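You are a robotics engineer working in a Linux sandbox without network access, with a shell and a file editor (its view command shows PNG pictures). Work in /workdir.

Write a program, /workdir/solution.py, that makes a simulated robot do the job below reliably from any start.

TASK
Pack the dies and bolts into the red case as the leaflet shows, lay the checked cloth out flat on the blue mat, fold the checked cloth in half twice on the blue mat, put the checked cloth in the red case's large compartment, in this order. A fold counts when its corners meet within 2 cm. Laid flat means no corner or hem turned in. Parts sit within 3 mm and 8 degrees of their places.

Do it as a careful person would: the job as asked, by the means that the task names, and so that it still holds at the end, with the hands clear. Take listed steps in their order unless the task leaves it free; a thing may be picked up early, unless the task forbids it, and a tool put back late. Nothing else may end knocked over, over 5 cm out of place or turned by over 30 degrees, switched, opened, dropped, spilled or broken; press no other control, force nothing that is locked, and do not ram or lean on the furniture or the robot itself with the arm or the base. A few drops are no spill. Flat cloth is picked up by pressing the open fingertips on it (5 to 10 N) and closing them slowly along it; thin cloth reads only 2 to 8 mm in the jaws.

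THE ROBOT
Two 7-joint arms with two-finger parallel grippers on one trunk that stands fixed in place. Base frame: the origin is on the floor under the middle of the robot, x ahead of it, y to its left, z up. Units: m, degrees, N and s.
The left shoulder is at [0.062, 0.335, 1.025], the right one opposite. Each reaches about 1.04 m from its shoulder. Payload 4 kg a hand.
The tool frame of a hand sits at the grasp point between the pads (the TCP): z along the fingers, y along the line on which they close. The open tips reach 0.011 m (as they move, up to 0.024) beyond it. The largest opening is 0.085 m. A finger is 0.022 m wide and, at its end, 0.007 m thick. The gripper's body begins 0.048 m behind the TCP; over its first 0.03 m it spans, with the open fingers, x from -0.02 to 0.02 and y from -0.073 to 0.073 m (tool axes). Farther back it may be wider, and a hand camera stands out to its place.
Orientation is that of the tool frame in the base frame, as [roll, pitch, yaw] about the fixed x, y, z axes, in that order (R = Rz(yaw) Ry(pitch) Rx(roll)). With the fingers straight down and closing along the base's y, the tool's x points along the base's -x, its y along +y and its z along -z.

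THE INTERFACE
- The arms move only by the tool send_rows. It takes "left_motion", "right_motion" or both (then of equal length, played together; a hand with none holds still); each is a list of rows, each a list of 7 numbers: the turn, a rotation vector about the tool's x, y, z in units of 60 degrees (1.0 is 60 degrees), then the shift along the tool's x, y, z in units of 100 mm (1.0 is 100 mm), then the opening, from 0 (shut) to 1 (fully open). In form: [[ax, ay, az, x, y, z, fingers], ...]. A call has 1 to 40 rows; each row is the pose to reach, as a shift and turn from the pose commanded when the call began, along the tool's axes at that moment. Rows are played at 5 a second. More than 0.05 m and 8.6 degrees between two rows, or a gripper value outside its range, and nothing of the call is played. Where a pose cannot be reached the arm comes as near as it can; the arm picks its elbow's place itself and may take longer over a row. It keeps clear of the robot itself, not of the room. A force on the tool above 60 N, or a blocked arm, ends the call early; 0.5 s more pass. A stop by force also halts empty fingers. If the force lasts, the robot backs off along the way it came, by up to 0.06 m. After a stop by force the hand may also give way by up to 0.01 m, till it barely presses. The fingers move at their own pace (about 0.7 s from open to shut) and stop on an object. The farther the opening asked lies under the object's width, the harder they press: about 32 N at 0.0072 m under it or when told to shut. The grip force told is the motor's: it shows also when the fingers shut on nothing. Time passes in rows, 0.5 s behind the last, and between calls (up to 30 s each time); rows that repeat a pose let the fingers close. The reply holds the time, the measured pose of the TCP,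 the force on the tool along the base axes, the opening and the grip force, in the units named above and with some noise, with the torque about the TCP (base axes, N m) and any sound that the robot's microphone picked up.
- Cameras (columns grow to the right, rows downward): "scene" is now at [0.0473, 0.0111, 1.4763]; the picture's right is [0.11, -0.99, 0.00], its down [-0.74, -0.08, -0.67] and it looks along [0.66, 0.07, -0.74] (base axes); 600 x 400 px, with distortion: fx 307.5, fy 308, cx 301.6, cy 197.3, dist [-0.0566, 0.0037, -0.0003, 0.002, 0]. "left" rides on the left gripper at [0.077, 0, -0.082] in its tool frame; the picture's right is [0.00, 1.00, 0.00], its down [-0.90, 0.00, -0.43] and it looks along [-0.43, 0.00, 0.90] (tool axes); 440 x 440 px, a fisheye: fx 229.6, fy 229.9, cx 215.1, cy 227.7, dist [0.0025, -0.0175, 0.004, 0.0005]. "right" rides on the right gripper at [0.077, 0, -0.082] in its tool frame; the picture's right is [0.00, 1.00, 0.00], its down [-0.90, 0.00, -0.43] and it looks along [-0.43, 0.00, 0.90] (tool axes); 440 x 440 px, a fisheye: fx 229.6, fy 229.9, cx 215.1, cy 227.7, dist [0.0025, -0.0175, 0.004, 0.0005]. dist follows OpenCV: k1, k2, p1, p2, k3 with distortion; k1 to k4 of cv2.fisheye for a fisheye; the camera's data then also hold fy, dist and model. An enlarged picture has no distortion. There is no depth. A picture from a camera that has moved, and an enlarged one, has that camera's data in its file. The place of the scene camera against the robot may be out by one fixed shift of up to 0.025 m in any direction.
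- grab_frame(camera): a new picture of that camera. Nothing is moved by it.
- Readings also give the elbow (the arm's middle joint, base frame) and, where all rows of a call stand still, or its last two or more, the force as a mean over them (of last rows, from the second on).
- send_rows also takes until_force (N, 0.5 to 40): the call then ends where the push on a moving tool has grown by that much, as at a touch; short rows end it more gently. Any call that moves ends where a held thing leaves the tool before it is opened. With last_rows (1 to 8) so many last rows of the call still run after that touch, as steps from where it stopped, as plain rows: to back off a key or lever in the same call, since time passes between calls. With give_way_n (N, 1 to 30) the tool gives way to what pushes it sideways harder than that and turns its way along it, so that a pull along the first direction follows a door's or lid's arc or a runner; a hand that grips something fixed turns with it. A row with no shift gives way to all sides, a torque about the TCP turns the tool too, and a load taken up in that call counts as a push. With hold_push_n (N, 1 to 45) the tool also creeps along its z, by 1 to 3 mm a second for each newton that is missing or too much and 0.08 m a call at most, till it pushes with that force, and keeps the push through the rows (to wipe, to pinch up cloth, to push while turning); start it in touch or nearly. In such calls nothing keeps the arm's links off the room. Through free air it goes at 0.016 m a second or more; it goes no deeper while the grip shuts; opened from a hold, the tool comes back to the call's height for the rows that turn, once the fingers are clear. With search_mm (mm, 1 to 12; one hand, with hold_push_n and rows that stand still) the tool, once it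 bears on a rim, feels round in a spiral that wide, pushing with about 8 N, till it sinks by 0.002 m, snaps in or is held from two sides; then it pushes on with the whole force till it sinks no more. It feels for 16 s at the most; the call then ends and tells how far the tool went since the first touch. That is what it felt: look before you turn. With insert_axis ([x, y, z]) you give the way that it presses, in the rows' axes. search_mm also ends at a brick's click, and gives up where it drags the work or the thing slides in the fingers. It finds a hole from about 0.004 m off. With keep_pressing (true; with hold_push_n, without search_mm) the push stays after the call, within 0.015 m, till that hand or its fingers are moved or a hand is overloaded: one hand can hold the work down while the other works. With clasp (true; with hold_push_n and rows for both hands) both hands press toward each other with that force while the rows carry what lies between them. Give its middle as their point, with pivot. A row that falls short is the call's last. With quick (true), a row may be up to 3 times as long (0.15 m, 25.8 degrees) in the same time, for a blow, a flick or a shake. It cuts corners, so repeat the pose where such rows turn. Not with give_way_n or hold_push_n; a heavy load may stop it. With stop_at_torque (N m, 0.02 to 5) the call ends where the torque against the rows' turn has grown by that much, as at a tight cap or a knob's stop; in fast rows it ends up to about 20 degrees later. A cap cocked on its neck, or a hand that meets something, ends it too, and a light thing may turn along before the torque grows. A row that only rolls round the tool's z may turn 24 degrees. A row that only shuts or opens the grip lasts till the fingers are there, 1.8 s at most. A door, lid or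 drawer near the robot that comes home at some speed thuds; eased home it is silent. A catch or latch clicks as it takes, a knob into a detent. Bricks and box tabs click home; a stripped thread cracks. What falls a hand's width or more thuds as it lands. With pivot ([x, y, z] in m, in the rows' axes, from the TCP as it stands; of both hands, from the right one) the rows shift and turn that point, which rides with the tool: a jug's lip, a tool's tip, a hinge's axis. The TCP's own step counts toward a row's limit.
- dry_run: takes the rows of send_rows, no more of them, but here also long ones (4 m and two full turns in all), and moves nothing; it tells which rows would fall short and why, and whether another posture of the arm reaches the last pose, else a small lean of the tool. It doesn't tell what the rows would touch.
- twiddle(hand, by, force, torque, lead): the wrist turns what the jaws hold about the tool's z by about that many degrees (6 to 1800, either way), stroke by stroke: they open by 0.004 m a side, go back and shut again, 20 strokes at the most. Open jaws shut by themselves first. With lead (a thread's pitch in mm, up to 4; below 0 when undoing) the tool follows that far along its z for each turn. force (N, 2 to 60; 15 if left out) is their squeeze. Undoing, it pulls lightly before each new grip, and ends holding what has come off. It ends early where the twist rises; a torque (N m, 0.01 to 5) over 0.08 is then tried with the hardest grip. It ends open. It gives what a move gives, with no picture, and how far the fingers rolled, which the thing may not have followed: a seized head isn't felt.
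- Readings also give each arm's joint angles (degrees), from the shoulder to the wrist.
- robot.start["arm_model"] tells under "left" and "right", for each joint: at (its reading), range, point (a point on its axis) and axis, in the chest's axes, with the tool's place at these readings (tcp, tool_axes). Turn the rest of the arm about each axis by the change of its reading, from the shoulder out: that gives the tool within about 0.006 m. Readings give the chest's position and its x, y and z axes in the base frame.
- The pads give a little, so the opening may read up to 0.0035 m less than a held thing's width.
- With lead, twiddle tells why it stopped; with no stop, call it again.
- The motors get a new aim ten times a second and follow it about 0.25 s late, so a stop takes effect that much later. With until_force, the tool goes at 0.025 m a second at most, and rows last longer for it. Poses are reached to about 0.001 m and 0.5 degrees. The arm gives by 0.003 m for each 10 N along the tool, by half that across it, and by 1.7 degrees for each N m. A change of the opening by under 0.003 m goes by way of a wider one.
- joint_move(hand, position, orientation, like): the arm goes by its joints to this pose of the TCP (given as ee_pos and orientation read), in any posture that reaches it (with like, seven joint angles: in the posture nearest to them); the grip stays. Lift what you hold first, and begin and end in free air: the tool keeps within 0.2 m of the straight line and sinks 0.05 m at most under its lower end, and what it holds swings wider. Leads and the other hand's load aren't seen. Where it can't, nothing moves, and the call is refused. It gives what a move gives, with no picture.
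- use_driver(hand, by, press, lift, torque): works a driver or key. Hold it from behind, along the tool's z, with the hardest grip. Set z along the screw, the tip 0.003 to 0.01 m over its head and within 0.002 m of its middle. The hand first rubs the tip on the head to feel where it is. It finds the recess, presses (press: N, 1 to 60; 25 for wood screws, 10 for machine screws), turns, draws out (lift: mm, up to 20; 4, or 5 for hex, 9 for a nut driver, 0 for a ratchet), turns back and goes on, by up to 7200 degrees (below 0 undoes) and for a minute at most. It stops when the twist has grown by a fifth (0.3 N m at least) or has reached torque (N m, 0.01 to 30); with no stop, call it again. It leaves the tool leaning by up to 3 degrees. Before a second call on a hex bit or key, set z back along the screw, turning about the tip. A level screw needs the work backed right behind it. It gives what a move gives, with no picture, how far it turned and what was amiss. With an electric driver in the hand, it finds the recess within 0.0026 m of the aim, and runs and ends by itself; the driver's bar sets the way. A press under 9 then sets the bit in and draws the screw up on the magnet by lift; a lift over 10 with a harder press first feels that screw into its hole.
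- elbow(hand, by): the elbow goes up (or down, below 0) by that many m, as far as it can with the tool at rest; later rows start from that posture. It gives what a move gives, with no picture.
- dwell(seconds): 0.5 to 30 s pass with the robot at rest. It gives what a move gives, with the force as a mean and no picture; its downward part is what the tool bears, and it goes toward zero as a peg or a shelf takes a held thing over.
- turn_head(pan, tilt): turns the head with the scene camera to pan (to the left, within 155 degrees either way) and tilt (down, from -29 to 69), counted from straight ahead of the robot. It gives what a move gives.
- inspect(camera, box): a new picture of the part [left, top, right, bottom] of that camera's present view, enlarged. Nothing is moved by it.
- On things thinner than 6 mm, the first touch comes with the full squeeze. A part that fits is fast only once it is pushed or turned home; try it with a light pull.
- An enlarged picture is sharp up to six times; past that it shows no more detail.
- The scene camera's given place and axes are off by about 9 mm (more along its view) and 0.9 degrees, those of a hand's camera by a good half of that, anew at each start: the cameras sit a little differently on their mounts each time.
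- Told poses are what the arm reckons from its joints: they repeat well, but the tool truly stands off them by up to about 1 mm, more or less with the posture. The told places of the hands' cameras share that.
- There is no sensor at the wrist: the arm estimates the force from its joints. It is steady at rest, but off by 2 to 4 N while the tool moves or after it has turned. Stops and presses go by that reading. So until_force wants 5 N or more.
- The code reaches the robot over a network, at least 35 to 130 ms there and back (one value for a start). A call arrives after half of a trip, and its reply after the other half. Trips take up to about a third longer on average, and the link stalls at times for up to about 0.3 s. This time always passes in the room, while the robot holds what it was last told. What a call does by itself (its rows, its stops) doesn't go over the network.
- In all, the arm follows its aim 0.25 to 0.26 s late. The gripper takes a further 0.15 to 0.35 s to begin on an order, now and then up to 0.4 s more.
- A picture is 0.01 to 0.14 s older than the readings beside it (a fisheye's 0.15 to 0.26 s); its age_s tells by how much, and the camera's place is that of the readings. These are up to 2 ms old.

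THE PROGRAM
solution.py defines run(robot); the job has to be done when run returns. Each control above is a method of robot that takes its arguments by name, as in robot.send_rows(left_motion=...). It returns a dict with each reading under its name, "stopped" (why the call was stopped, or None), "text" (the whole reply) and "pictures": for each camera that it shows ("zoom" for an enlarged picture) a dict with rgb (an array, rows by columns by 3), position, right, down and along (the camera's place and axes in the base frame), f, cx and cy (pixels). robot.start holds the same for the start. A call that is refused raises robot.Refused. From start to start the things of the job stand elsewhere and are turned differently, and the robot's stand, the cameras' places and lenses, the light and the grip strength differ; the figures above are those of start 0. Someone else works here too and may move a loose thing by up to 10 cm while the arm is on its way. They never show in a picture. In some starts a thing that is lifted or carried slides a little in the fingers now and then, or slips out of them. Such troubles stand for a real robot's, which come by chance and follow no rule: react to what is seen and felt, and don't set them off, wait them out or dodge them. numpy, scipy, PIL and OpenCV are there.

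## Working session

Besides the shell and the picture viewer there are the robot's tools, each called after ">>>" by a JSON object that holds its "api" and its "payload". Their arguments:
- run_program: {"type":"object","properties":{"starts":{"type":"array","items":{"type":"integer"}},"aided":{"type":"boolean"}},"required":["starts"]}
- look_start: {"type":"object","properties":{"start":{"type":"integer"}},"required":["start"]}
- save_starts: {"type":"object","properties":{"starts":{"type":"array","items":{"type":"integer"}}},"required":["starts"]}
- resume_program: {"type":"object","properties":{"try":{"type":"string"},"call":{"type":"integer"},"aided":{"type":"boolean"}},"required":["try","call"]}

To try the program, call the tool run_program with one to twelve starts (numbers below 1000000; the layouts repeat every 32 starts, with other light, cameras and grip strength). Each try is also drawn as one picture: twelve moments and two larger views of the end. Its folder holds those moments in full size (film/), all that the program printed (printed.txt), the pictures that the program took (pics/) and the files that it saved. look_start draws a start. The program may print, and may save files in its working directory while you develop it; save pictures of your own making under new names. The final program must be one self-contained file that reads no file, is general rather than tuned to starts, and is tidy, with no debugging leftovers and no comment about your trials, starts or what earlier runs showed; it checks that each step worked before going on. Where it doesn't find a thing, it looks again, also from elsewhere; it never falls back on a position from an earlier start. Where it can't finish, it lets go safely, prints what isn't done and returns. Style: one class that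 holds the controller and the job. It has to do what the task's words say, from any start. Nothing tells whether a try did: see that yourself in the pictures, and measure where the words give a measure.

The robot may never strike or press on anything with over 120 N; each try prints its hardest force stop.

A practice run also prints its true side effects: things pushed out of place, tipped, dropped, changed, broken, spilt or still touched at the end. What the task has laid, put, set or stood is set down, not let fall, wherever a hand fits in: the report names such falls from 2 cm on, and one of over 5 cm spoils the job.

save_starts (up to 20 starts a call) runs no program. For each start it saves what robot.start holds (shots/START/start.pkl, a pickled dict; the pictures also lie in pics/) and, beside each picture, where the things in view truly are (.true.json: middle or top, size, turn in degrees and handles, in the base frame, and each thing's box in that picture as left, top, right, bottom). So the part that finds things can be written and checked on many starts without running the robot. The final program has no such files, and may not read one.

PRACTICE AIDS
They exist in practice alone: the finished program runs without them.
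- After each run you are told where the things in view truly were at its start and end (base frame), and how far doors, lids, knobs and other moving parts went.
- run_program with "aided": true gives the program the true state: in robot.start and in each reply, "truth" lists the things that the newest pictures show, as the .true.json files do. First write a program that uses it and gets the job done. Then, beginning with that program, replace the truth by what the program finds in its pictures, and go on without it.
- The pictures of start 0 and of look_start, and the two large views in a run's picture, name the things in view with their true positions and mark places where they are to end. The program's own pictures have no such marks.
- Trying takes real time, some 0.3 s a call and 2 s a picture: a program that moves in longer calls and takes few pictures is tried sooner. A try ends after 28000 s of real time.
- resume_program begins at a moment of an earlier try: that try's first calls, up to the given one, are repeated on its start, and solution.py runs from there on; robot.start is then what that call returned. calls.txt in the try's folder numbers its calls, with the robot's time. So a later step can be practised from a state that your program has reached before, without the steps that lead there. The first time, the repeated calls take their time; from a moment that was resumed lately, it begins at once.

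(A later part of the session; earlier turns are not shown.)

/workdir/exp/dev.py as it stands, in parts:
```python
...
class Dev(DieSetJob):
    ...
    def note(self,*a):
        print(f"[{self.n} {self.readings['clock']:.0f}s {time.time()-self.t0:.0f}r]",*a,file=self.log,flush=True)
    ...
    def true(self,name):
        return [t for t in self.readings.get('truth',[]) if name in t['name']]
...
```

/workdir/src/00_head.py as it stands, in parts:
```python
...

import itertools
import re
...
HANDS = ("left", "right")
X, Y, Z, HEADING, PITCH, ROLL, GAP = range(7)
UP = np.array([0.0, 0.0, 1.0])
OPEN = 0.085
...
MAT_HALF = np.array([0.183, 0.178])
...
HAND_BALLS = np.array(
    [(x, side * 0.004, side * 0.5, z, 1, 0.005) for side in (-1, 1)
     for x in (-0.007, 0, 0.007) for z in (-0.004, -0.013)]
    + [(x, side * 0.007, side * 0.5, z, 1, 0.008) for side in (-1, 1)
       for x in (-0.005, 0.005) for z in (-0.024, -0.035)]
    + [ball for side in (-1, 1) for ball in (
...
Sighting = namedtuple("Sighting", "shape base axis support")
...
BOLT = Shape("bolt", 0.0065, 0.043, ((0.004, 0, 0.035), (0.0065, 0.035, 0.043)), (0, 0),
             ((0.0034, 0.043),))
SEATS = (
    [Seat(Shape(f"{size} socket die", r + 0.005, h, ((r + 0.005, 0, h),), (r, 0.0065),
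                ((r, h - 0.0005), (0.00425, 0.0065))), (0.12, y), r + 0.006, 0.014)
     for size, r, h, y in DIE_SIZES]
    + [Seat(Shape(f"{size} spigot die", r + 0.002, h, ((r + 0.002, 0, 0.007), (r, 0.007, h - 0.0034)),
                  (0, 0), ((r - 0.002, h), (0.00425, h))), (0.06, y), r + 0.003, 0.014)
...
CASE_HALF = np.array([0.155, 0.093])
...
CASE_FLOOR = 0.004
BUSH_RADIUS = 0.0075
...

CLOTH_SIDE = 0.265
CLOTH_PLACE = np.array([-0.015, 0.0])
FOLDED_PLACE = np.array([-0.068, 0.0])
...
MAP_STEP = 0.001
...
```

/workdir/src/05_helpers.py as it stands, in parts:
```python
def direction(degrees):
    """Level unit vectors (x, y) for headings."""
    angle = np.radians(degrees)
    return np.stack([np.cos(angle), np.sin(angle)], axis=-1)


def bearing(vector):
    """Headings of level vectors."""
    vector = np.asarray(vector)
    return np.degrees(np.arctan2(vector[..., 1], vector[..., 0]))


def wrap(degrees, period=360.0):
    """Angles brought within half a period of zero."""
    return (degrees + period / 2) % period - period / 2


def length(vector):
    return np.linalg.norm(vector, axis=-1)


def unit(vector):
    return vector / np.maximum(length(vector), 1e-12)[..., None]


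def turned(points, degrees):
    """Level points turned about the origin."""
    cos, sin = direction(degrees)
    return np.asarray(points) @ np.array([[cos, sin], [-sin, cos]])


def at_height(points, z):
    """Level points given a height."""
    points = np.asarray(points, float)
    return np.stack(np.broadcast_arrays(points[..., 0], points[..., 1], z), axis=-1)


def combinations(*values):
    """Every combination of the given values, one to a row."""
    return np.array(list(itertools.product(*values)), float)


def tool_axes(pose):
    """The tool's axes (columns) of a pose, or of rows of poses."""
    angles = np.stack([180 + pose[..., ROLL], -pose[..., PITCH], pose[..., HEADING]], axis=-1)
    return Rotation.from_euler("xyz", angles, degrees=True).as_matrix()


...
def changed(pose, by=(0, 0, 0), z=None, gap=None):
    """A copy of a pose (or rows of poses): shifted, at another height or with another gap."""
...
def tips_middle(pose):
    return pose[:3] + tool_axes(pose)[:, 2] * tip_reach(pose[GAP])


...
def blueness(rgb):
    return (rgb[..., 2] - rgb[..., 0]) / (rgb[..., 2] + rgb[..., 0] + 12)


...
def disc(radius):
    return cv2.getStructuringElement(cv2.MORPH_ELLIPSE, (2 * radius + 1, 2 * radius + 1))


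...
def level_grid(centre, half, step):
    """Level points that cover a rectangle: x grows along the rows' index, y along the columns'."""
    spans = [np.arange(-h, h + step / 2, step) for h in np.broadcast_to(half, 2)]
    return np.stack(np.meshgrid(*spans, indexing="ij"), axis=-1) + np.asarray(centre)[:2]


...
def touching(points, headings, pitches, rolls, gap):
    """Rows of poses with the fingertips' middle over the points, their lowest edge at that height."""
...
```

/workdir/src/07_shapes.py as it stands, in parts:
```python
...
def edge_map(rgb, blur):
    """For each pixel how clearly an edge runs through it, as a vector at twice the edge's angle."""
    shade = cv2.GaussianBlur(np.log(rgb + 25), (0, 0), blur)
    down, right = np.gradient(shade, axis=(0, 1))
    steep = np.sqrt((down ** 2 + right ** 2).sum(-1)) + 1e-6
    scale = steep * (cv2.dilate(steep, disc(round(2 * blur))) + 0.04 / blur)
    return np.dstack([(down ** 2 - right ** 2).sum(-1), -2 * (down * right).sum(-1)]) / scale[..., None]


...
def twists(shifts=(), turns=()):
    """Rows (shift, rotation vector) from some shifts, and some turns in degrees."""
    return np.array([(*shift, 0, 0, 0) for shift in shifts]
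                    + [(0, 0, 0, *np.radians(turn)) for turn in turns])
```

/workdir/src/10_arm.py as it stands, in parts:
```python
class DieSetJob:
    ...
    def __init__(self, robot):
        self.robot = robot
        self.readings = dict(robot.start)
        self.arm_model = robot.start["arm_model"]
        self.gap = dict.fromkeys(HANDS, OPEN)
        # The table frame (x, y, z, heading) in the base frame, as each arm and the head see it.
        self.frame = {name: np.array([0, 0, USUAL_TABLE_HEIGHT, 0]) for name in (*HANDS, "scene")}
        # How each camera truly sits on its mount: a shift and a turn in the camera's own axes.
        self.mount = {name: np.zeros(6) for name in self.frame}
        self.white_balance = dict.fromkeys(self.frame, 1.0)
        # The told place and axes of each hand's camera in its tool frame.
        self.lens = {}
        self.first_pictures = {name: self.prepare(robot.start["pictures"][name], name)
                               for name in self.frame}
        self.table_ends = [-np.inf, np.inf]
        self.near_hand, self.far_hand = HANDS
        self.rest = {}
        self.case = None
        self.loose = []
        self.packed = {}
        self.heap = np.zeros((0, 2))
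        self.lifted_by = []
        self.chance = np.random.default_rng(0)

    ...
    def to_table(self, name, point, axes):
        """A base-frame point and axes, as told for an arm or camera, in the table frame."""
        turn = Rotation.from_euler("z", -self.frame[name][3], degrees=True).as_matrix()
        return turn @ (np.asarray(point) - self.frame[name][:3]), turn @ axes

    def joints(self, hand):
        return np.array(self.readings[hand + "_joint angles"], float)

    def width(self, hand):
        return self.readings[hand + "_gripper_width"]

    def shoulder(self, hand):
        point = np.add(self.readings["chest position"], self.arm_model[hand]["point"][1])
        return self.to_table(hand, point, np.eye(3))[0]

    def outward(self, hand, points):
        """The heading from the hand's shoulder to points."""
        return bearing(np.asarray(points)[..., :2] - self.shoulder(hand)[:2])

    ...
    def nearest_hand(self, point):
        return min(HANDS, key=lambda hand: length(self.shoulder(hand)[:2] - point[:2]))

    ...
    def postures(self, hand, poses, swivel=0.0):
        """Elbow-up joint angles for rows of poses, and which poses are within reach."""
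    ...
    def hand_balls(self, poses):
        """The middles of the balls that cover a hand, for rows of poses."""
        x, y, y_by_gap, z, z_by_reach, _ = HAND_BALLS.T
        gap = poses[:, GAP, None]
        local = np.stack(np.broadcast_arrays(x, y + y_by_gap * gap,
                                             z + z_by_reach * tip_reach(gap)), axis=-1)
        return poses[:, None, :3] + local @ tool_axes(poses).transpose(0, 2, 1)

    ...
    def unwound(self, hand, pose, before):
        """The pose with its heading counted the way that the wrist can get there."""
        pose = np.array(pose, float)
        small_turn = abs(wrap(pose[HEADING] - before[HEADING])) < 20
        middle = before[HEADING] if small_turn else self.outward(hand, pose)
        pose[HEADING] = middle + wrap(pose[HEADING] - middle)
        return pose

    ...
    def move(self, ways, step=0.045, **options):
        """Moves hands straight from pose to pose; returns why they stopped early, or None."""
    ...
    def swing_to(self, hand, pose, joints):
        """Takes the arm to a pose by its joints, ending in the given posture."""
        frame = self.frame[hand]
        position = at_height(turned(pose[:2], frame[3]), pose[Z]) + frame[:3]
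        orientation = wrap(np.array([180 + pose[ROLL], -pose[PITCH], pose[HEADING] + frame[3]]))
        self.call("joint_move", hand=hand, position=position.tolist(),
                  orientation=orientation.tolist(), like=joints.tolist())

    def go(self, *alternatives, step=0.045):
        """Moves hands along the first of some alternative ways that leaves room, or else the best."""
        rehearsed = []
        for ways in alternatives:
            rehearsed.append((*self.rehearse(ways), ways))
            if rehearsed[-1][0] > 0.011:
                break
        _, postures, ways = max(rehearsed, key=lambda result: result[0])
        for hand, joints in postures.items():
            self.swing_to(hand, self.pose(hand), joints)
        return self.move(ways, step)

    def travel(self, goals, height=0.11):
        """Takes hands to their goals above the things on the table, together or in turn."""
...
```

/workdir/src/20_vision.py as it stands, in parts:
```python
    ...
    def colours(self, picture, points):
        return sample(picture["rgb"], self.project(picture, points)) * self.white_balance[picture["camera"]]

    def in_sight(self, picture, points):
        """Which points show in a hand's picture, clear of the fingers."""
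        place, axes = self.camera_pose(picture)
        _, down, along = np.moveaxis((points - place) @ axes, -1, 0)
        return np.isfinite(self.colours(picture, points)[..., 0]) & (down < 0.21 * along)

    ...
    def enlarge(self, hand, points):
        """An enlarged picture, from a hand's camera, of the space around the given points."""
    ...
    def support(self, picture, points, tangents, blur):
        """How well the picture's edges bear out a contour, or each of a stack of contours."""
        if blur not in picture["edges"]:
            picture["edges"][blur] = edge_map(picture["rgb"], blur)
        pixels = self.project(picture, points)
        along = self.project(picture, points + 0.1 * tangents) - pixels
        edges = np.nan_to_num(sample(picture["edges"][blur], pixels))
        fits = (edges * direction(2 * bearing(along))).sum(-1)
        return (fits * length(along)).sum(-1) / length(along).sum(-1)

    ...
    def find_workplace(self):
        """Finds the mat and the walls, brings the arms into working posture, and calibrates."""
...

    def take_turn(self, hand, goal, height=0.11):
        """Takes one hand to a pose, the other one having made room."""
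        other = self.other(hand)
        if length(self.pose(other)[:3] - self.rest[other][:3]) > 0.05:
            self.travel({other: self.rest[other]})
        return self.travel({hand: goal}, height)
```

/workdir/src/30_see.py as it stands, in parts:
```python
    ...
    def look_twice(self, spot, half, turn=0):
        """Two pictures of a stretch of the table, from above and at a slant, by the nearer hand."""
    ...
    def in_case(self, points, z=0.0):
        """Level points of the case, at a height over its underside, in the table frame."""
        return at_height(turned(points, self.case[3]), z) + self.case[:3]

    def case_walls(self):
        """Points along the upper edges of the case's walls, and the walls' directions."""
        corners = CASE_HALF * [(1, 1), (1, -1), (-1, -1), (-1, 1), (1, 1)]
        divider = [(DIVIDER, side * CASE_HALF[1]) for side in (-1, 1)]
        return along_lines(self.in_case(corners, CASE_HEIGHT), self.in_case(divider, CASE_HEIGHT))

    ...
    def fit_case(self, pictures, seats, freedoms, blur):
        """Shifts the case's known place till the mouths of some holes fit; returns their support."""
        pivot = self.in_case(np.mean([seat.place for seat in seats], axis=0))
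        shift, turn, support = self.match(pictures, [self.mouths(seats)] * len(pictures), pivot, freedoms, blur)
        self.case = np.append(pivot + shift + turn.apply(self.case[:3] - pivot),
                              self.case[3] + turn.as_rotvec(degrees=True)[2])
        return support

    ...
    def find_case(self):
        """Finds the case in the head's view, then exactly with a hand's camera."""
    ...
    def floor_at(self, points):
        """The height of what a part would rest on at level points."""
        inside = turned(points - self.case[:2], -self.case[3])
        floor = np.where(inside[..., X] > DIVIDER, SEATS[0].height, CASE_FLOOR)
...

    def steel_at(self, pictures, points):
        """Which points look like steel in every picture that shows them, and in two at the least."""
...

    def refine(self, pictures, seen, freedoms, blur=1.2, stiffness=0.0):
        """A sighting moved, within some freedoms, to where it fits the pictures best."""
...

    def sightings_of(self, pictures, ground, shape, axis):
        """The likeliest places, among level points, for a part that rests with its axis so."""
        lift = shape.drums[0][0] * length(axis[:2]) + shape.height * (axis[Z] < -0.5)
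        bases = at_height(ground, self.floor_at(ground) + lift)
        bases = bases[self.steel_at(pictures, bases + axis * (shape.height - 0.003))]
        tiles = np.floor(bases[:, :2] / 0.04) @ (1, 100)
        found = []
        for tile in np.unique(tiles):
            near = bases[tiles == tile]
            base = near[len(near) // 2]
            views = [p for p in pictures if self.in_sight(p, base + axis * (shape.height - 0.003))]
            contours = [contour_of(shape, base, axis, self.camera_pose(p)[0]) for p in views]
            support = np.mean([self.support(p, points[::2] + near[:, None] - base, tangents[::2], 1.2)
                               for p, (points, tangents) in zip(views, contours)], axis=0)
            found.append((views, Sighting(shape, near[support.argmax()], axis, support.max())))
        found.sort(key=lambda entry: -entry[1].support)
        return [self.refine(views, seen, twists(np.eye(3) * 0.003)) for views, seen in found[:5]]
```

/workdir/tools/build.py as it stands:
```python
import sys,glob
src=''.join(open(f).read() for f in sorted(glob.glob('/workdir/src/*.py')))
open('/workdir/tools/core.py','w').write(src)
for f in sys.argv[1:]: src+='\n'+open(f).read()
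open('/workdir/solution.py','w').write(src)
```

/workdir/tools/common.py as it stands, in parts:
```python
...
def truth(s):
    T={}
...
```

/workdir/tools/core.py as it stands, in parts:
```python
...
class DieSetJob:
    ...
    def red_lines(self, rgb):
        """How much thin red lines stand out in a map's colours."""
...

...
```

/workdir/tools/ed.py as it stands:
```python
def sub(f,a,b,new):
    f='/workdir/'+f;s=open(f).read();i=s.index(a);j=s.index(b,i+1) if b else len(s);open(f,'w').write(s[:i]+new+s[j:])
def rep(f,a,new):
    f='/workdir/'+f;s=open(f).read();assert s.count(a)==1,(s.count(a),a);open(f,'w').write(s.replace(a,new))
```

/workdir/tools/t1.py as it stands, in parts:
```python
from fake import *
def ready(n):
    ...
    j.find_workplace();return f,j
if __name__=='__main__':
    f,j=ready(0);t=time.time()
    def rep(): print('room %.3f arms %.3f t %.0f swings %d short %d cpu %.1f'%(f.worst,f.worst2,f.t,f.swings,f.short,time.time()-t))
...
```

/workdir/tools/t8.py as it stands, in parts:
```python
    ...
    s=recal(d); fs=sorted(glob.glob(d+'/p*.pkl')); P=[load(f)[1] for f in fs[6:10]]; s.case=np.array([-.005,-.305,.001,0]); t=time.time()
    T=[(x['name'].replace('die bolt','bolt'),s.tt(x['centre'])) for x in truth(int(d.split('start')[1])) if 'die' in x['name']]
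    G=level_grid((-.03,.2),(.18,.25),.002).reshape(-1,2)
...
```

```bash
cd /workdir && python3 - <<'E'
import sys; sys.path.insert(0,'/workdir/tools')
from ed import *
rep('src/07_shapes.py','''    shade = cv2.GaussianBlur(np.log(rgb + 25), (0, 0), blur)
''','''    shade = np.dstack([np.log(rgb + 25), 5 * blueness(rgb).clip(-0.07, 0.15)]).astype(np.float32)
    shade = cv2.GaussianBlur(shade, (0, 0), blur)
''')
rep('src/07_shapes.py','disc(round(2 * blur))','disc(round(1.5 * blur))')
rep('src/20_vision.py','edge_map(picture["rgb"], blur)','edge_map(picture["rgb"] * self.white_balance[picture["camera"]], blur)')
rep('src/30_see.py','tangents[::2], 1.2)','tangents[::2], 1.3)')
rep('src/30_see.py','twists(np.eye(3) * 0.003)) for','twists(np.eye(3) * 0.003), 0.9) for')
sub('src/20_vision.py','    def take_turn',None,'''    def take_turn(self, hand, goal, height=0.11):
        """Takes one hand to a pose, while the other one makes room."""
        return self.travel({**self.rest, hand: goal}, height)
''')
rep('src/10_arm.py','''        for hand, joints in postures.items():
            self.swing_to(hand, self.pose(hand), joints)
''','''        for hand, joints in postures.items():
            self.swivel(hand, joints[2])
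''')
rep('src/10_arm.py','''    def go(self''','''    def swivel(self, hand, angle):
        """Swings the elbow round; near the table in small steps, which keep the hand in its place."""
        pose, now = self.pose(hand), self.joints(hand)[2]
        count = int(abs(angle - now) / (20 if pose[Z] < 0.12 else 50)) + 1
        for step in np.linspace(now, angle, count + 1)[1:]:
            with contextlib.suppress(self.robot.Refused):
                self.swing_to(hand, pose, self.postures(hand, pose[None], step)[0][0])

    def go(self''')
rep('src/00_head.py','import itertools','import contextlib\nimport itertools')
rep('src/10_arm.py','''        self.packed = {}
''','''        self.packer = None
        self.packed = []
        self.fixtures = np.zeros((0, 2))
''')
E
cat >> src/30_see.py <<'E'

    def resting_axes(self, shape):
        """The directions that a part's axis can have once it has toppled."""
        rise = (shape.drums[-1][0] - shape.drums[0][0]) / (0.6 * shape.height)
        return [-UP, *unit(at_height(direction(np.arange(0, 360, 15.0)), rise))]

    def is_genuine(self, pictures, seen):
        """Tells a standing spigot die from a bush, by the light spot in its middle."""
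        if "spigot" not in seen.shape.name or seen.axis[Z] < 0.9:
            return True
        top = seen.base + seen.axis * seen.shape.height
        rings = top + np.multiply.outer((0.002, 0.006), at_height(direction(np.arange(0, 360, 30)), 0))
        middle, around = np.mean([self.colours(picture, rings).mean((1, 2)) for picture in pictures
                                  if self.in_sight(picture, top)] or [(0, 0)], axis=0)
        return middle > around

    def waiting_seats(self, shape=None):
        return [seat for seat in SEATS if seat not in self.packed and shape in (None, seat.shape)]

    def is_seated(self, seen, seat):
        off = seen.base - self.in_case(seat.place, CASE_FLOOR)
        return (seen.shape == seat.shape and length(off[:2]) < 0.003 and off[Z] < 0.005
                and seen.axis[Z] > np.cos(np.radians(8)))

    def parts_in(self, pictures, ground, toppled):
        """The loose parts on a stretch of ground: the best sightings that do not rule each other out."""
        parts = [seen for seen in self.loose if length(ground - seen.base[:2]).min() > 0.003]
        packed = [Sighting(seat.shape, self.in_case(seat.place), UP, 1) for seat in self.packed]

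        def middle(seen):
            return (seen.base + seen.axis * seen.shape.height / 2)[:2]

        def missing(shape):
            return sum(seen.shape == shape for seen in parts) < len(self.waiting_seats(shape))

        found = [seen for shape in {seat.shape for seat in SEATS if missing(seat.shape)}
                 for axis in [UP] + self.resting_axes(shape) * (shape == toppled)
                 for seen in self.sightings_of(pictures, ground, shape, axis)]
        for seen in sorted(found, key=lambda seen: -seen.support):
            free = all(length(middle(seen) - middle(other)) > 0.9 * (seen.shape.radius + other.shape.radius)
                       for other in parts + packed)
            if seen.support > 0.33 and free and missing(seen.shape) and self.is_genuine(pictures, seen):
                parts.append(seen)
        return parts

    def survey(self, spots, toppled=None):
        """Looks over the table round some spots for the parts, and for what else lies in the way."""
        half = np.array([0.17, 0.15])
        turn = self.chance.uniform(-40, 40) if toppled else 0
        pictures = [picture for spot in spots for picture in self.look_twice(spot, half, turn)]
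        ground = np.vstack([level_grid(np.round(spot, 2), half, 0.002).reshape(-1, 2) for spot in spots])
        ground = np.unique(ground.round(3), axis=0)
        self.loose = self.parts_in(pictures, ground, toppled)
        self.note("SURVEY", *[f"{s.shape.name} {s.base.round(3)} {s.axis.round(1)} {s.support:.2f};" for s in self.loose])
        if not toppled:
            steel = ground[self.steel_at(pictures, at_height(ground, 0.018))][::3]
            for seen in self.loose:
                steel = steel[length(steel - seen.base[:2]) > seen.shape.radius + 0.012]
            self.fixtures = steel
            self.heap = np.vstack([self.red_threads(picture) for picture in pictures[::2]])

    def red_threads(self, picture):
        """Level points at which the cloth's red lines show in a picture."""
        ground = level_grid((0, 0), (MAT_HALF[0] + 0.03, 0.55), MAP_STEP)
        rgb = self.colours(picture, at_height(ground, 0.01))
        pale = ndimage.binary_erosion(blueness(rgb) < -0.035, disc(3))
        apart = np.abs(turned(ground - self.case[:2], -self.case[3])) > CASE_HALF + 0.02
        threads = (self.red_lines(rgb) > 0.035) & pale & apart.any(-1) & (rgb.max(-1) > 70)
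        return ground[::4, ::4][ndimage.binary_opening(threads, np.ones((2, 2)))[::4, ::4]]

    def find_part(self, shape):
        """A loose part of this shape, the nearest to the case; looked for where it is not known."""
        places = [self.lost_at, *SEARCH_SPOTS, self.in_case((0.05, 0))[:2], self.in_case((-0.07, -0.1))[:2]]
        for spot in places * 2:
            known = [seen for seen in self.loose if seen.shape == shape]
            if known:
                return min(known, key=lambda seen: length(seen.base[:2] - self.case[:2]))
            self.survey([spot], shape)
        raise RuntimeError(f"the {shape.name} is not to be found")
E
cat > src/35_pack.py <<'E'

    # ------------------------------------------------------------------ packing the parts

    def obstacles(self):
        """What stands on the table, as rows (x, y, radius, height) of upright cylinders."""
        standing = [Sighting(seat.shape, self.in_case(seat.place, CASE_FLOOR), UP, 1) for seat in self.packed]
        rows = [(*point[:2], shape.radius, point[Z] + shape.radius * length(axis[:2]))
                for shape, base, axis, _ in self.loose + standing
                for point in np.linspace(base, base + axis * shape.height, 3)]
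        rows += [(*point[:2], 0.002, point[Z]) for point in self.case_walls()[0][::3]]
        rows += [(*self.in_case(seat.place)[:2], BUSH_RADIUS, self.case[Z] + seat.height)
                 for seat in self.waiting_seats(BOLT)]
        rows += [(*point, 0.002, 0.025) for point in self.fixtures]
        rows += [(*point, 0.008, 0.012) for point in self.heap[::2]]
        return np.array(rows)

    def clearance(self, balls, radii):
        """The room that each of some sets of balls leaves to the things on the table, up to 5 cm."""
        things, level = self.obstacles(), balls[..., :2].reshape(-1, 2)
        things = things[length(things[:, :2] - things[:, :2].clip(level.min(0), level.max(0))) < 0.07]
        aside = np.maximum(length(balls[..., None, :2] - things[:, :2]) - things[:, 2], 0)
        above = np.maximum(balls[..., None, Z] - things[:, 3], 0)
        return (np.hypot(aside, above) - np.asarray(radii)[:, None]).min((-1, -2), initial=0.05)

    def gripping(self, seen, headings, pitches):
        """Rows of poses with the open fingers round a part, clear of the end that goes into the case."""
        shape, base, axis, _ = seen
        ahead = direction(headings) * 0.0075 * np.clip(np.divide(pitches, 20), -1, 1)[..., None]
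        ahead = ahead * np.cos(np.radians(pitches))[..., None]
        if axis[Z] > 0.7:
            point = base + axis * (0.031 if shape == BOLT else 0.010)
        else:
            point = base + axis * (0.039 if shape == BOLT else shape.height * 0.6)
            point[Z] = max(point[Z] - 0.009, self.floor_at(point[:2]) + 0.001)
        return touching(point + at_height(ahead, 0), headings, pitches, 0, 2 * shape.radius + 0.016)

    def placing(self, hold, points, headings, pitches, gap=0.0):
        """Rows of poses that bring a held part's lower end to points."""
        poses = np.column_stack(np.broadcast_arrays(0, 0, 0, headings, pitches, 0, gap)).astype(float)
        poses[:, :3] = points - (tool_axes(poses) @ hold[..., None])[..., 0]
        return poses

    def awkwardness(self, hand, poses):
        """A cost for rows of poses at a part; infinite where the arm cannot take them."""
        cramped = np.maximum(0.012 - self.clearance(self.hand_balls(poses), HAND_BALLS[:, -1]), 0)
        wound = np.abs(wrap(poses[:, HEADING] - self.outward(hand, poses)))
        costs = 0.5 * np.abs(poses[:, PITCH] - 24) + 0.1 * wound + 6e5 * cramped ** 2
        usable = self.usable(hand, poses, 0.008) & self.usable(hand, changed(poses, UP * 0.06), 0.008)
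        return np.where(usable, costs, np.inf)

    def plan_move(self, hand, seen, base, axis):
        """The cost of taking a part to a place, the grip for it, and the hand's heading and pitch there.

        A part is stood up or laid down by changing the hand's pitch on the way."""
        options = [(np.inf, None, None)]
        pitches, around = np.arange(-42, 66, 6.0), np.arange(-150, 151, 15.0)
        for first, last in itertools.product(*({1, -1} if abs(a[Z]) < 0.95 else {0} for a in (seen.axis, axis))):
            tables, tilts = [], []
            for side, (point, along) in zip((first, last), (seen[1:3], (base, axis))):
                headings = [bearing(side * along)] if side else self.outward(hand, point) + around
                tables.append(combinations(headings, pitches).T)
                tilts.append(side * np.degrees(np.arccos(along[Z])) if side else 180 * (along[Z] < 0))
            tilting = wrap(tilts[0] - tilts[1])
            if abs(tilting) > 110:
                continue
            grips = self.gripping(seen, *tables[0])
            holds = ((seen.base - grips[:, :3])[:, None] @ tool_axes(grips))[:len(pitches), 0]
            holds = np.tile(holds, (tables[1].shape[1] // len(pitches), 1))
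            ends = self.placing(holds, base, tables[1][0], tables[1][1] + tilting, 2 * seen.shape.radius + 0.005)
            costs = [np.where(np.abs(poses[:, PITCH] - 12) < 55, self.awkwardness(hand, poses), np.inf)
                     .reshape(-1, len(pitches)) for poses in (grips, ends)]
            pitch = np.argmin(costs[0].min(0) + costs[1].min(0))
            grip, end = (cost[:, pitch].argmin() * len(pitches) + pitch for cost in costs)
            options.append((costs[0].flat[grip] + costs[1].flat[end], grips[grip], ends[end]))
        return min(options, key=lambda option: option[0])

    def free_spot(self):
        """A clear spot on the mat, near the robot, where a part can change hands."""
        wished = 0.09 * unit(sum(self.shoulder(hand)[:2] * length(self.shoulder(hand)) ** 4 for hand in HANDS))
        spots = at_height(level_grid((0, 0), MAT_HALF - 0.05, 0.01).reshape(-1, 2), 0)
        room = self.clearance(spots[:, None], [0.015])
        return spots[np.argmax(room - 0.1 * length(spots[:, :2] - wished + (0, 0.03)))][:2]

    def choose_move(self, seen, seat):
        """The hand, its grip, its last pose and the place for a part's next move toward its seat.

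        Where the packing hand cannot take it straight there, it is first stood or laid on the mat."""
        spot = self.free_spot()
        spot = at_height(spot, self.floor_at(spot))
        hands = sorted(HANDS, key=lambda hand: hand != self.nearest_hand(seen.base))
        options = [(0, self.packer, self.in_case(seat.place, CASE_FLOOR), UP)] * (seen.axis[Z] > 0.7)
        options += [(50, hand, spot, UP) for hand in hands]
        if seen.axis[Z] < 0.7:
            lying = unit(at_height(direction(self.outward(self.near_hand, spot)), self.resting_axes(seen.shape)[1][Z]))
            options += [(200, hand, spot + UP * seen.shape.drums[0][0], lying) for hand in hands]
        best = (np.inf,)
        for extra, hand, base, axis in options:
            if extra < best[0]:
                cost, grip, end = self.plan_move(hand, seen, base, axis)
                best = min(best, (cost + extra, hand, grip, end, base, extra == 0), key=lambda plan: plan[0])
        if np.isinf(best[0]):
            raise RuntimeError(f"the {seen.shape.name} is out of reach")
        self.note("MOVE", seen.shape.name, round(best[0]), *best[1:])
        return best[1:]

    def close_up(self, hand, *points):
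        return self.enlarge(hand, np.array(points)[:, None] + 0.035 * combinations((-1, 1), (-1, 1), (0, 1)))

    def holds(self, hand, shape):
        return any(abs(self.width(hand) - 2 * radius + 0.0007) < 0.0022 for radius, _, _ in shape.drums)

    def pick_up(self, hand, seen, grip):
        """Looks closely at a part and takes it; returns it as held (in the tool frame), or None."""
        self.take_turn(hand, changed(grip, UP * (0.03 if seen.shape == BOLT else 0.05), gap=0.06), 0.1)
        picture = self.close_up(hand, seen.base)
        turns = [UP * 15] * (abs(seen.axis[Z]) < 0.95)
        seen = self.refine([picture], seen, twists(np.eye(3)[:2] * 0.012, turns), 3)
        seen = self.refine([picture], seen, twists(np.eye(3)[:2] * 0.003, turns))
        self.note("CLOSE", seen.base, seen.axis, round(seen.support, 2))
        if seen.support < 0.36:
            return None
        grip = self.gripping(seen, grip[HEADING], grip[PITCH])[0]
        self.move({hand: [changed(grip, z=self.pose(hand)[Z])] * 2 + [changed(grip, UP * 0.022)]}, 0.02)
        if not self.move({hand: [grip]}, 0.005, until_force=12):
            self.move({hand: [changed(grip, gap=gap) for gap in (2 * seen.shape.radius, 0)]})
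            if self.holds(hand, seen.shape):
                pose = self.pose(hand)
                return seen._replace(base=(seen.base - pose[:3]) @ tool_axes(pose) * (1, 0, 1),
                                     axis=unit(seen.axis @ tool_axes(pose) * (1, 0, 1)))
        self.release(hand)
        return None

    def release(self, hand):
        """Opens the fingers a little and draws them straight up."""
        pose = changed(self.pose(hand), gap=min(self.width(hand) + 0.006, OPEN))
        self.move({hand: [pose] * 3 + [changed(pose, UP * 0.045)]}, 0.015)

    def bring(self, hand, held, goal):
        """Carries a part to above a pose, only just over whatever lies between."""
        now = self.pose(hand)
        goal = self.unwound(hand, goal, now)
        way = np.linspace(now, goal, int(length(goal[:2] - now[:2]) / 0.03) + 3)
        ends = way[:, None, :3] + (tool_axes(way) @ np.transpose([held.base, held.base + held.axis * 0.02])).mT
        lifts = np.arange(0.034, 0.075, 0.004)[:, None] - ends[:, :, Z].min(1)
        radius = held.shape.radius + 0.012
        room = self.clearance(self.hand_balls(way) + UP * lifts[..., None, None], HAND_BALLS[:, -1])
        rim = ends[:, :1] + at_height(direction(np.arange(0, 360, 30)) * radius, 0)
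        room = np.minimum(room - 0.004, self.clearance(np.concatenate([rim, ends], 1) + UP * lifts[..., None, None], [0]))
        clear = np.vstack([room[:-1] > 0.004, np.ones(len(way), bool)])
        way[:, Z] += lifts[ndimage.maximum_filter1d(clear.argmax(0), 3), np.arange(len(way))]
        self.move({hand: [way[0]]}, 0.015)
        self.go({hand: [*way[1:], way[-1]]}, step=0.035)

    def lower(self, hand, held, base, end, depth):
        """Lowers a held part the last bit to a place; returns how far short of it the part stays."""
        over, down = (self.placing(held.base, base + UP * z, *end[HEADING:ROLL])[0] for z in (depth, -0.002))
        self.move({hand: [changed(over, z=max(over[Z], self.pose(hand)[Z])), over]}, 0.015)
        self.move({hand: [over, down]}, 0.0016, until_force=6)
        self.note("LOWER", (self.pose(hand) - down).round(4))
        return self.pose(hand)[Z] - down[Z] - 0.002

    def check_hold(self, hand, held, picture):
        """How a part sits in the fingers by now."""
        pose = self.pose(hand)
        axes = tool_axes(pose)
        seen = held._replace(base=pose[:3] + axes @ held.base, axis=axes @ held.axis)
        for reach, turn, blur in ((0.008, 20, 3), (0.002, 5, 1.2)):
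            freedoms = twists(axes.T * [[reach], [0.001], [reach]], [axes[:, 1] * turn])
            seen = self.refine([picture], seen, freedoms, blur, 0.02)
        now = seen._replace(base=(seen.base - pose[:3]) @ axes, axis=seen.axis @ axes)
        self.note("HOLD", (axes @ (now.base - held.base)).round(4), np.degrees(np.cross(held.axis, now.axis)).round(1), round(now.support, 2))
        return now

    def insert(self, hand, held, seat, end):
        """Puts the held part into its seat, aiming by a picture of both; True once it is down."""
        back = at_height(direction(end[HEADING]) * -(held.shape.radius + seat.radius + 0.016), 0)
        for attempt in range(8):
            self.bring(hand, held, self.placing(held.base, self.in_case(seat.place, 0.03) + back, *end[HEADING:ROLL])[0])
            if not self.holds(hand, held.shape):
                return False
            picture = self.close_up(hand, self.in_case(seat.place, 0.01), tips_middle(self.pose(hand)) - UP * 0.025)
            support = self.fit_case([picture], [seat], twists(np.eye(3)[:2] * 0.006), 2.5)
            support = self.fit_case([picture], [seat], twists(np.eye(3)[:2] * 0.001), 1.2)
            self.note("SEAT", self.case, round(support, 2))
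            held = self.check_hold(hand, held, picture)
            end[PITCH] = np.degrees(np.arctan2(held.axis[X], -held.axis[Z]))
            aside = at_height(direction(137.5 * attempt) * 0.0005 * np.sqrt(max(attempt - 1, 0)), 0)
            depth = seat.height - CASE_FLOOR
            if self.lower(hand, held, self.in_case(seat.place, CASE_FLOOR) + aside, end, depth + 0.004) < 0.4 * depth:
                return True
        return False

    def move_on(self, seen, seat):
        """Takes a part one move toward its seat."""
        self.loose = [other for other in self.loose if other is not seen]
        hand, grip, end, base, final = self.choose_move(seen, seat)
        self.lost_at = seen.base[:2]
        held = self.pick_up(hand, seen, grip)
        if held is None:
            return
        self.lost_at = base[:2]
        if not final:
            self.bring(hand, held, changed(end, gap=0))
            if self.holds(hand, seen.shape):
                self.lower(hand, held, base, end, 0.008)
                self.loose.append(seen._replace(base=base, axis=tool_axes(end) @ held.axis))
            self.release(hand)
        elif self.insert(hand, held, seat, end):
            self.release(hand)
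            seen = Sighting(seat.shape, self.in_case(seat.place, CASE_FLOOR), UP, 0)
            self.move({hand: [changed(self.pose(hand), gap=0.06)]})
            seen = self.refine([self.close_up(hand, seen.base)], seen, twists(np.diag([0.004, 0.004, 0.01])), 1.2, 0.03)
            self.note("SEATED", seen.base - self.in_case(seat.place, CASE_FLOOR), round(seen.support, 2))
            if seen.support > 0.3 and self.is_seated(seen, seat):
                self.packed.append(seat)
        else:
            self.release(hand)

    def pack_parts(self):
        """Packs the parts in the leaflet's order."""
        self.find_case()
        self.survey(SEARCH_SPOTS[:2])
        for _ in range(6 * len(SEATS)):
            if not self.waiting_seats():
                return
            seat = self.waiting_seats()[0]
            self.move_on(self.find_part(seat.shape), seat)
        raise RuntimeError("a part does not go into its place")
E
python3 - <<'E'
import sys; sys.path.insert(0,'/workdir/tools')
from ed import *
rep('src/00_head.py','''
CLOTH_SIDE =''','''# Where the hands look for loose things: on the mat, and on the table's free side.
SEARCH_SPOTS = np.array([(-0.05, 0.3), (-0.05, 0.09), (0.07, 0.27), (-0.04, -0.1), (0.07, 0.0)])

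CLOTH_SIDE =''')
rep('src/10_arm.py','''        self.packer = None
''','''        self.lost_at = SEARCH_SPOTS[0]
        self.packer = None
''')
E
python3 tools/build.py; cd tools; cat > t9.py <<'E'
from t1 import *
import sys
SH={q.shape.name:q.shape for q in SEATS}
def setup(n):
    f,j=ready(n); j.case=np.array([-.005,-.305,0,0]); j.packer=j.nearest_hand(j.in_case((.09,0)))
    tt=lambda q:j.to_table('left',q,np.eye(3))[0]
    j.loose=[Sighting(SH[x['name'].replace('die bolt','bolt')],tt(x['centre'])-UP*x['size'][2]/2,UP,1) for x in truth(n) if 'die' in x['name'] and 'case' not in x['name']]
    j.fixtures=level_grid((-.02,.29),(.012,.035),.005).reshape(-1,2); j.note=lambda *a:0
    return f,j
if __name__=='__main__':
  for n in map(int,sys.argv[1:]):
    f,j=setup(n); t=time.time(); o=[]
    for seat in SEATS:
        for k in range(3):
            seen=j.find_part(seat.shape); j.loose=[x for x in j.loose if x is not seen]
            try: h,g,e,b,fin=j.choose_move(seen,seat)
            except RuntimeError as ex: o.append('FAIL%s'%seen.base.round(2)); break
            cl=lambda p:1000*j.clearance(j.hand_balls(p[None]),HAND_BALLS[:,-1])[0]
            o.append('%s%d,%d>%d(%d,%d)'%(h[0],g[PITCH],g[HEADING],e[HEADING],cl(g),cl(e)))
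            if fin: break
            j.loose.append(seen._replace(base=b))
        j.packed.append(seat); o.append('|')
    print(n,*o,round(time.time()-t),flush=True)
E
python3 t9.py 0 1 3 5 24 12
```

```text
Traceback (most recent call last):
  File "/workdir/tools/t9.py", line 16, in <module>
    try: h,g,e,b,fin=j.choose_move(seen,seat)
                     ~~~~~~~~~~~~~^^^^^^^^^^^
  File "/workdir/tools/core.py", line 1064, in choose_move
    options = [(0, self.packer, self.in_case(seat.place, CASE_FLOOR), UP)] * (seen.axis[Z] > 0.7)
              ~~~~~~~~~~~~~~~~~~~~~~~~~~~~~~~~~~~~~~~~~~~~~~~~~~~~~~~~~~~~~^~~~~~~~~~~~~~~~~~~~~~
TypeError: can't multiply sequence by non-int of type 'numpy.bool'
```

```bash
cd /workdir && python3 - <<'E'
import sys; sys.path.insert(0,'/workdir/tools')
from ed import *
rep('src/35_pack.py',"UP)] * (seen.axis[Z] > 0.7)","UP)] if seen.axis[Z] > 0.7 else []")
rep('src/35_pack.py',"[UP * 15] * (abs(seen.axis[Z]) < 0.95)","[UP * 15] if abs(seen.axis[Z]) < 0.95 else []")
rep('src/35_pack.py',"self.gripping(seen, grip[HEADING], grip[PITCH])","self.gripping(seen, *grip[HEADING:ROLL, None])")
E
python3 tools/build.py; cd tools; python3 t9.py 0 1 3 5 24 12
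```

```text
0 r24,39>-3(50,3) | l24,48>-30(14,45) r24,32>7(48,8) | l30,40>-60(12,50) r24,32>17(45,3) | l24,5>-30(50,47) r24,32>-47(50,8) | r24,40>38(50,8) | r42,42>-12(14,5) | r30,49>5(28,10) | r48,58>-5(50,11) | 8
1 l30,89>-128(30,6) | l24,-101>2(50,8) | l30,51>0(48,3) | l24,-50>-42(50,8) | l30,127>0(50,8) | l18,-25>25(21,7) | l24,-40>-45(50,10) | l24,-67>-42(50,11) | 5
3 r24,31>-118(21,7) | r30,141>-34(39,4) | r18,74>138(35,7) | r24,38>-43(50,8) | r24,12>39(50,9) | r24,42>32(16,7) | r24,36>-38(22,10) | r24,59>-31(28,11) | 7
5 r18,59>-124(28,8) | r18,5>5(50,8) | r24,46>28(11,4) | r24,30>-49(26,9) | r24,23>34(50,8) | r24,49>26(39,7) | r24,20>-43(25,10) | r24,56>22(12,11) | 4
24 l24,60>-38(14,50) r24,37>-11(50,3) | l24,-4>-8(50,50) r24,37>0(50,7) | r24,41>25(50,4) | l24,31>-8(39,50) r24,37>79(50,8) | l24,5>-38(23,50) r24,37>0(50,7) | l24,-20>-38(37,50) r24,37>26(50,7) | l24,16>-23(12,50) r24,37>-1(50,10) | l24,51>-23(50,50) r24,37>17(50,11) | 12
12 l36,41>-45(22,33) r24,32>-3(36,3) | r24,39>7(50,8) | r30,49>2(23,3) | r24,39>-47(50,8) | l18,8>-30(28,50) r24,32>38(50,8) | r24,52>32(50,7) | r36,71>-9(11,11) | r42,58>-5(50,11) | 5
```

```bash
cd /workdir && python3 - <<'E'
import sys; sys.path.insert(0,'/workdir/tools')
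from ed import *
rep('src/35_pack.py','def awkwardness(self, hand, poses):','def awkwardness(self, hand, poses, room):')
rep('src/35_pack.py','np.maximum(0.012 - self.clearance(self.hand_balls(poses), HAND_BALLS[:, -1]), 0)','np.maximum(1 - self.clearance(self.hand_balls(poses), HAND_BALLS[:, -1]) / room, 0)')
rep('src/35_pack.py','6e5 * cramped','80 * cramped')
rep('src/35_pack.py','''self.awkwardness(hand, poses), np.inf)
                     .reshape(-1, len(pitches)) for poses in (grips, ends)]''','''self.awkwardness(hand, poses, room), np.inf)
                     .reshape(-1, len(pitches)) for poses, room in ((grips, 0.012), (ends, 0.005))]''')
E
cat > exp/p1.py <<'E'
class E(Dev):
    def move_on(self,seen,seat):
        super().move_on(seen,seat)
        self.note('TRUE',[(self.tt(t['centre']).round(3).tolist(),t['tilt']) for t in self.true(seat.shape.name) if 'centre' in t])
def run(robot):
    s=E(robot)
    try:
        s.find_workplace(); s.pack_parts(); s.travel(s.rest)
    except Exception: s.note(traceback.format_exc()); print('EXC')
E
python3 tools/build.py exp/dev.py exp/p1.py
```

```text
(no output)
```

>>> {"api": "run_program", "payload": {"starts": [0,3], "aided": true}}

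```text
start 0: the program ran to its end; ended at 75 s after 32 calls; force stops 0; side effects: none; picture: runs/028_start0/film.png
truly, at the start (base frame, m): small socket die middle [0.655, 0.152, 0.753], turned -171.0 degrees; small spigot die middle [0.769, 0.407, 0.751], turned -178.0 degrees; medium socket die middle [0.614, 0.371, 0.752], turned 76.0 degrees; medium spigot die middle [0.58, 0.109, 0.754], turned -173.0 degrees; large socket die middle [0.651, 0.44, 0.753], turned 52.0 degrees; large spigot die middle [0.711, 0.267, 0.753], turned -32.0 degrees; die bolt middle [0.615, 0.31, 0.761], turned -170.0 degrees; die bolt middle [0.56, 0.465, 0.761], turned -113.0 degrees; checked cloth middle [0.848, 0.345, 0.755], its own corners [[0.811, 0.43, 0.741], [0.884, 0.404, 0.746], [0.824, 0.227, 0.743], [0.753, 0.369, 0.742]], 31% lying open; blue mat top [0.697, 0.06, 0.742], turned -90.0 degrees; red case's large compartment top [0.629, -0.245, 0.744], turned -90.0 degrees
truly, at the end (base frame, m): small socket die middle [0.655, 0.152, 0.753], turned -171.0 degrees; small spigot die middle [0.769, 0.407, 0.751], turned -178.0 degrees; medium socket die middle [0.614, 0.371, 0.752], turned 76.0 degrees; medium spigot die middle [0.58, 0.109, 0.754], turned -173.0 degrees; large socket die middle [0.651, 0.44, 0.753], turned 52.0 degrees; large spigot die middle [0.711, 0.267, 0.753], turned -32.0 degrees; die bolt middle [0.615, 0.31, 0.761], turned -170.0 degrees; die bolt middle [0.56, 0.465, 0.761], turned -113.0 degrees; checked cloth middle [0.848, 0.345, 0.755], its own corners [[0.811, 0.43, 0.741], [0.884, 0.404, 0.746], [0.824, 0.227, 0.743], [0.753, 0.369, 0.742]], 31% lying open; blue mat top [0.697, 0.06, 0.742], turned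 -90.0 degrees; red case's large compartment top [0.629, -0.245, 0.744], turned -90.0 degrees; leaflet middle [1.022, 0.085, 0.873], turned -85.0 degrees; red die case middle [0.692, -0.245, 0.752], turned -90.0 degrees
EXC

start 3: the program ran to its end; ended at 73 s after 31 calls; force stops 0; side effects: none; picture: runs/028_start3/film.png
truly, at the start (base frame, m): small socket die middle [0.595, -0.172, 0.751], turned 19.0 degrees; small spigot die middle [0.677, -0.402, 0.753], turned -65.0 degrees; medium socket die middle [0.712, -0.081, 0.752], turned -159.0 degrees; medium spigot die middle [0.572, -0.36, 0.754], turned 55.0 degrees; large socket die middle [0.49, -0.336, 0.755], turned -139.0 degrees; large spigot die middle [0.645, -0.203, 0.753], turned -49.0 degrees; die bolt middle [0.696, -0.169, 0.761], turned 50.0 degrees; die bolt middle [0.654, -0.267, 0.761], turned 162.0 degrees; checked cloth middle [0.81, -0.406, 0.758], its own corners [[0.845, -0.317, 0.749], [0.862, -0.386, 0.743], [0.704, -0.448, 0.743], [0.797, -0.326, 0.741]], 30% lying open; blue mat top [0.535, -0.45, 0.742], turned -135.0 degrees; red case's large compartment top [0.272, -0.618, 0.744], turned -135.0 degrees; red die case middle [0.316, -0.663, 0.752], turned -135.0 degrees
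truly, at the end (base frame, m): small socket die middle [0.595, -0.172, 0.751], turned 19.0 degrees; small spigot die middle [0.677, -0.402, 0.753], turned -65.0 degrees; medium socket die middle [0.712, -0.081, 0.752], turned -159.0 degrees; medium spigot die middle [0.572, -0.36, 0.754], turned 55.0 degrees; large socket die middle [0.49, -0.336, 0.755], turned -139.0 degrees; large spigot die middle [0.645, -0.203, 0.753], turned -49.0 degrees; die bolt middle [0.696, -0.169, 0.761], turned 50.0 degrees; die bolt middle [0.654, -0.267, 0.761], turned 162.0 degrees; checked cloth middle [0.81, -0.406, 0.758], its own corners [[0.845, -0.317, 0.749], [0.862, -0.386, 0.743], [0.704, -0.448, 0.743], [0.797, -0.326, 0.741]], 30% lying open; blue mat top [0.535, -0.45, 0.742], turned -135.0 degrees; red case's large compartment top [0.272, -0.618, 0.744], turned -135.0 degrees
EXC
```

```bash
cd /workdir && for d in runs/028_*; do grep -vE "^\[[^]]*\]   " $d/log.txt | cut -c1-700 | grep -v "^  *[~^]"; done
```

```text
[22 51s 90r] CASE [-0.0027 -0.3031 -0.0031  0.0596] 0.5842567139004948
[30 61s 119r] SURVEY small socket die [-0.04   0.093 -0.002] [0. 0. 1.] 0.71; medium socket die [-0.081  0.312 -0.002] [0. 0. 1.] 0.70; large socket die [-0.045  0.38  -0.002] [0. 0. 1.] 0.64; large spigot die [ 0.016  0.207 -0.002] [0. 0. 1.] 0.60; medium spigot die [-0.115  0.05  -0.001] [0. 0. 1.] 0.57; small spigot die [ 0.073  0.347 -0.001] [0. 0. 1.] 0.57; bolt [-0.081  0.25  -0.   ] [0. 0. 1.] 0.55; bolt [-0.135  0.405 -0.   ] [0. 0. 1.] 0.54;
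[30 61s 120r] MOVE small socket die 6 right [-0.0414  0.0914  0.0317 39.4452 24.      0.      0.046 ] [ 0.1154 -0.2421  0.0345 -3.4504 24.      0.      0.035 ] [ 0.1172 -0.2422  0.0009] True
[32 74s 138r] Traceback (most recent call last):
  File "solution.py", line 1731, in run
    s.find_workplace(); s.pack_parts(); s.travel(s.rest)
  File "solution.py", line 1200, in pack_parts
    self.move_on(self.find_part(seat.shape), seat)
  File "solution.py", line 1726, in move_on
    super().move_on(seen,seat)
  File "solution.py", line 1171, in move_on
    held = self.pick_up(hand, seen, grip)
  File "solution.py", line 1088, in pick_up
    picture = self.close_up(hand, seen.base)
  File "solution.py", line 1080, in close_up
    return self.enlarge(hand, np.array(points)[:, None] + 0.035 * combinations((-1, 1), (-1, 1), (0, 1)))
  File "solution.py", line 605, in enlarge
    reply = self.call("inspect", camera=hand, box=box.tolist())
  File "solution.py", line 1690, in call
    pickle.dump(dict(pic=p,state=self.state(),readings={k:v for k,v in self.readings.items() if k!='pictures'}),open(f'p{self.n:03d}.pkl','wb'))
_pickle.PicklingError: Can't pickle <class '<run_path>.Sighting'>: import of module '<run_path>' failed

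[21 50s 90r] CASE [-0.0039 -0.3036 -0.005   0.0766] 0.6398159734260234
[29 62s 119r] SURVEY large socket die [-0.112  0.049  0.   ] [0. 0. 1.] 0.70; medium socket die [-0.136  0.389 -0.004] [0. 0. 1.] 0.61; small spigot die [-0.036  0.091  0.   ] [0. 0. 1.] 0.61; large spigot die [-0.097  0.254 -0.003] [0. 0. 1.] 0.60; small socket die [-0.154  0.241 -0.002] [0. 0. 1.] 0.59; bolt [-0.085  0.314 -0.002] [0. 0. 1.] 0.45; bolt [-0.045  0.215 -0.002] [0. 0. 1.] 0.44;
[29 62s 121r] MOVE small socket die 7 right [-0.1559  0.2398  0.0317 31.9478 24.      0.      0.046 ] [  0.1144  -0.2418   0.0327 -28.7038  24.       0.       0.035 ] [ 0.116  -0.2427 -0.001 ] True
[31 73s 137r] Traceback (most recent call last):
  File "solution.py", line 1731, in run
    s.find_workplace(); s.pack_parts(); s.travel(s.rest)
  File "solution.py", line 1200, in pack_parts
    self.move_on(self.find_part(seat.shape), seat)
  File "solution.py", line 1726, in move_on
    super().move_on(seen,seat)
  File "solution.py", line 1171, in move_on
    held = self.pick_up(hand, seen, grip)
  File "solution.py", line 1088, in pick_up
    picture = self.close_up(hand, seen.base)
  File "solution.py", line 1080, in close_up
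    return self.enlarge(hand, np.array(points)[:, None] + 0.035 * combinations((-1, 1), (-1, 1), (0, 1)))
  File "solution.py", line 605, in enlarge
    reply = self.call("inspect", camera=hand, box=box.tolist())
  File "solution.py", line 1690, in call
    pickle.dump(dict(pic=p,state=self.state(),readings={k:v for k,v in self.readings.items() if k!='pictures'}),open(f'p{self.n:03d}.pkl','wb'))
_pickle.PicklingError: Can't pickle <class '<run_path>.Sighting'>: import of module '<run_path>' failed
```

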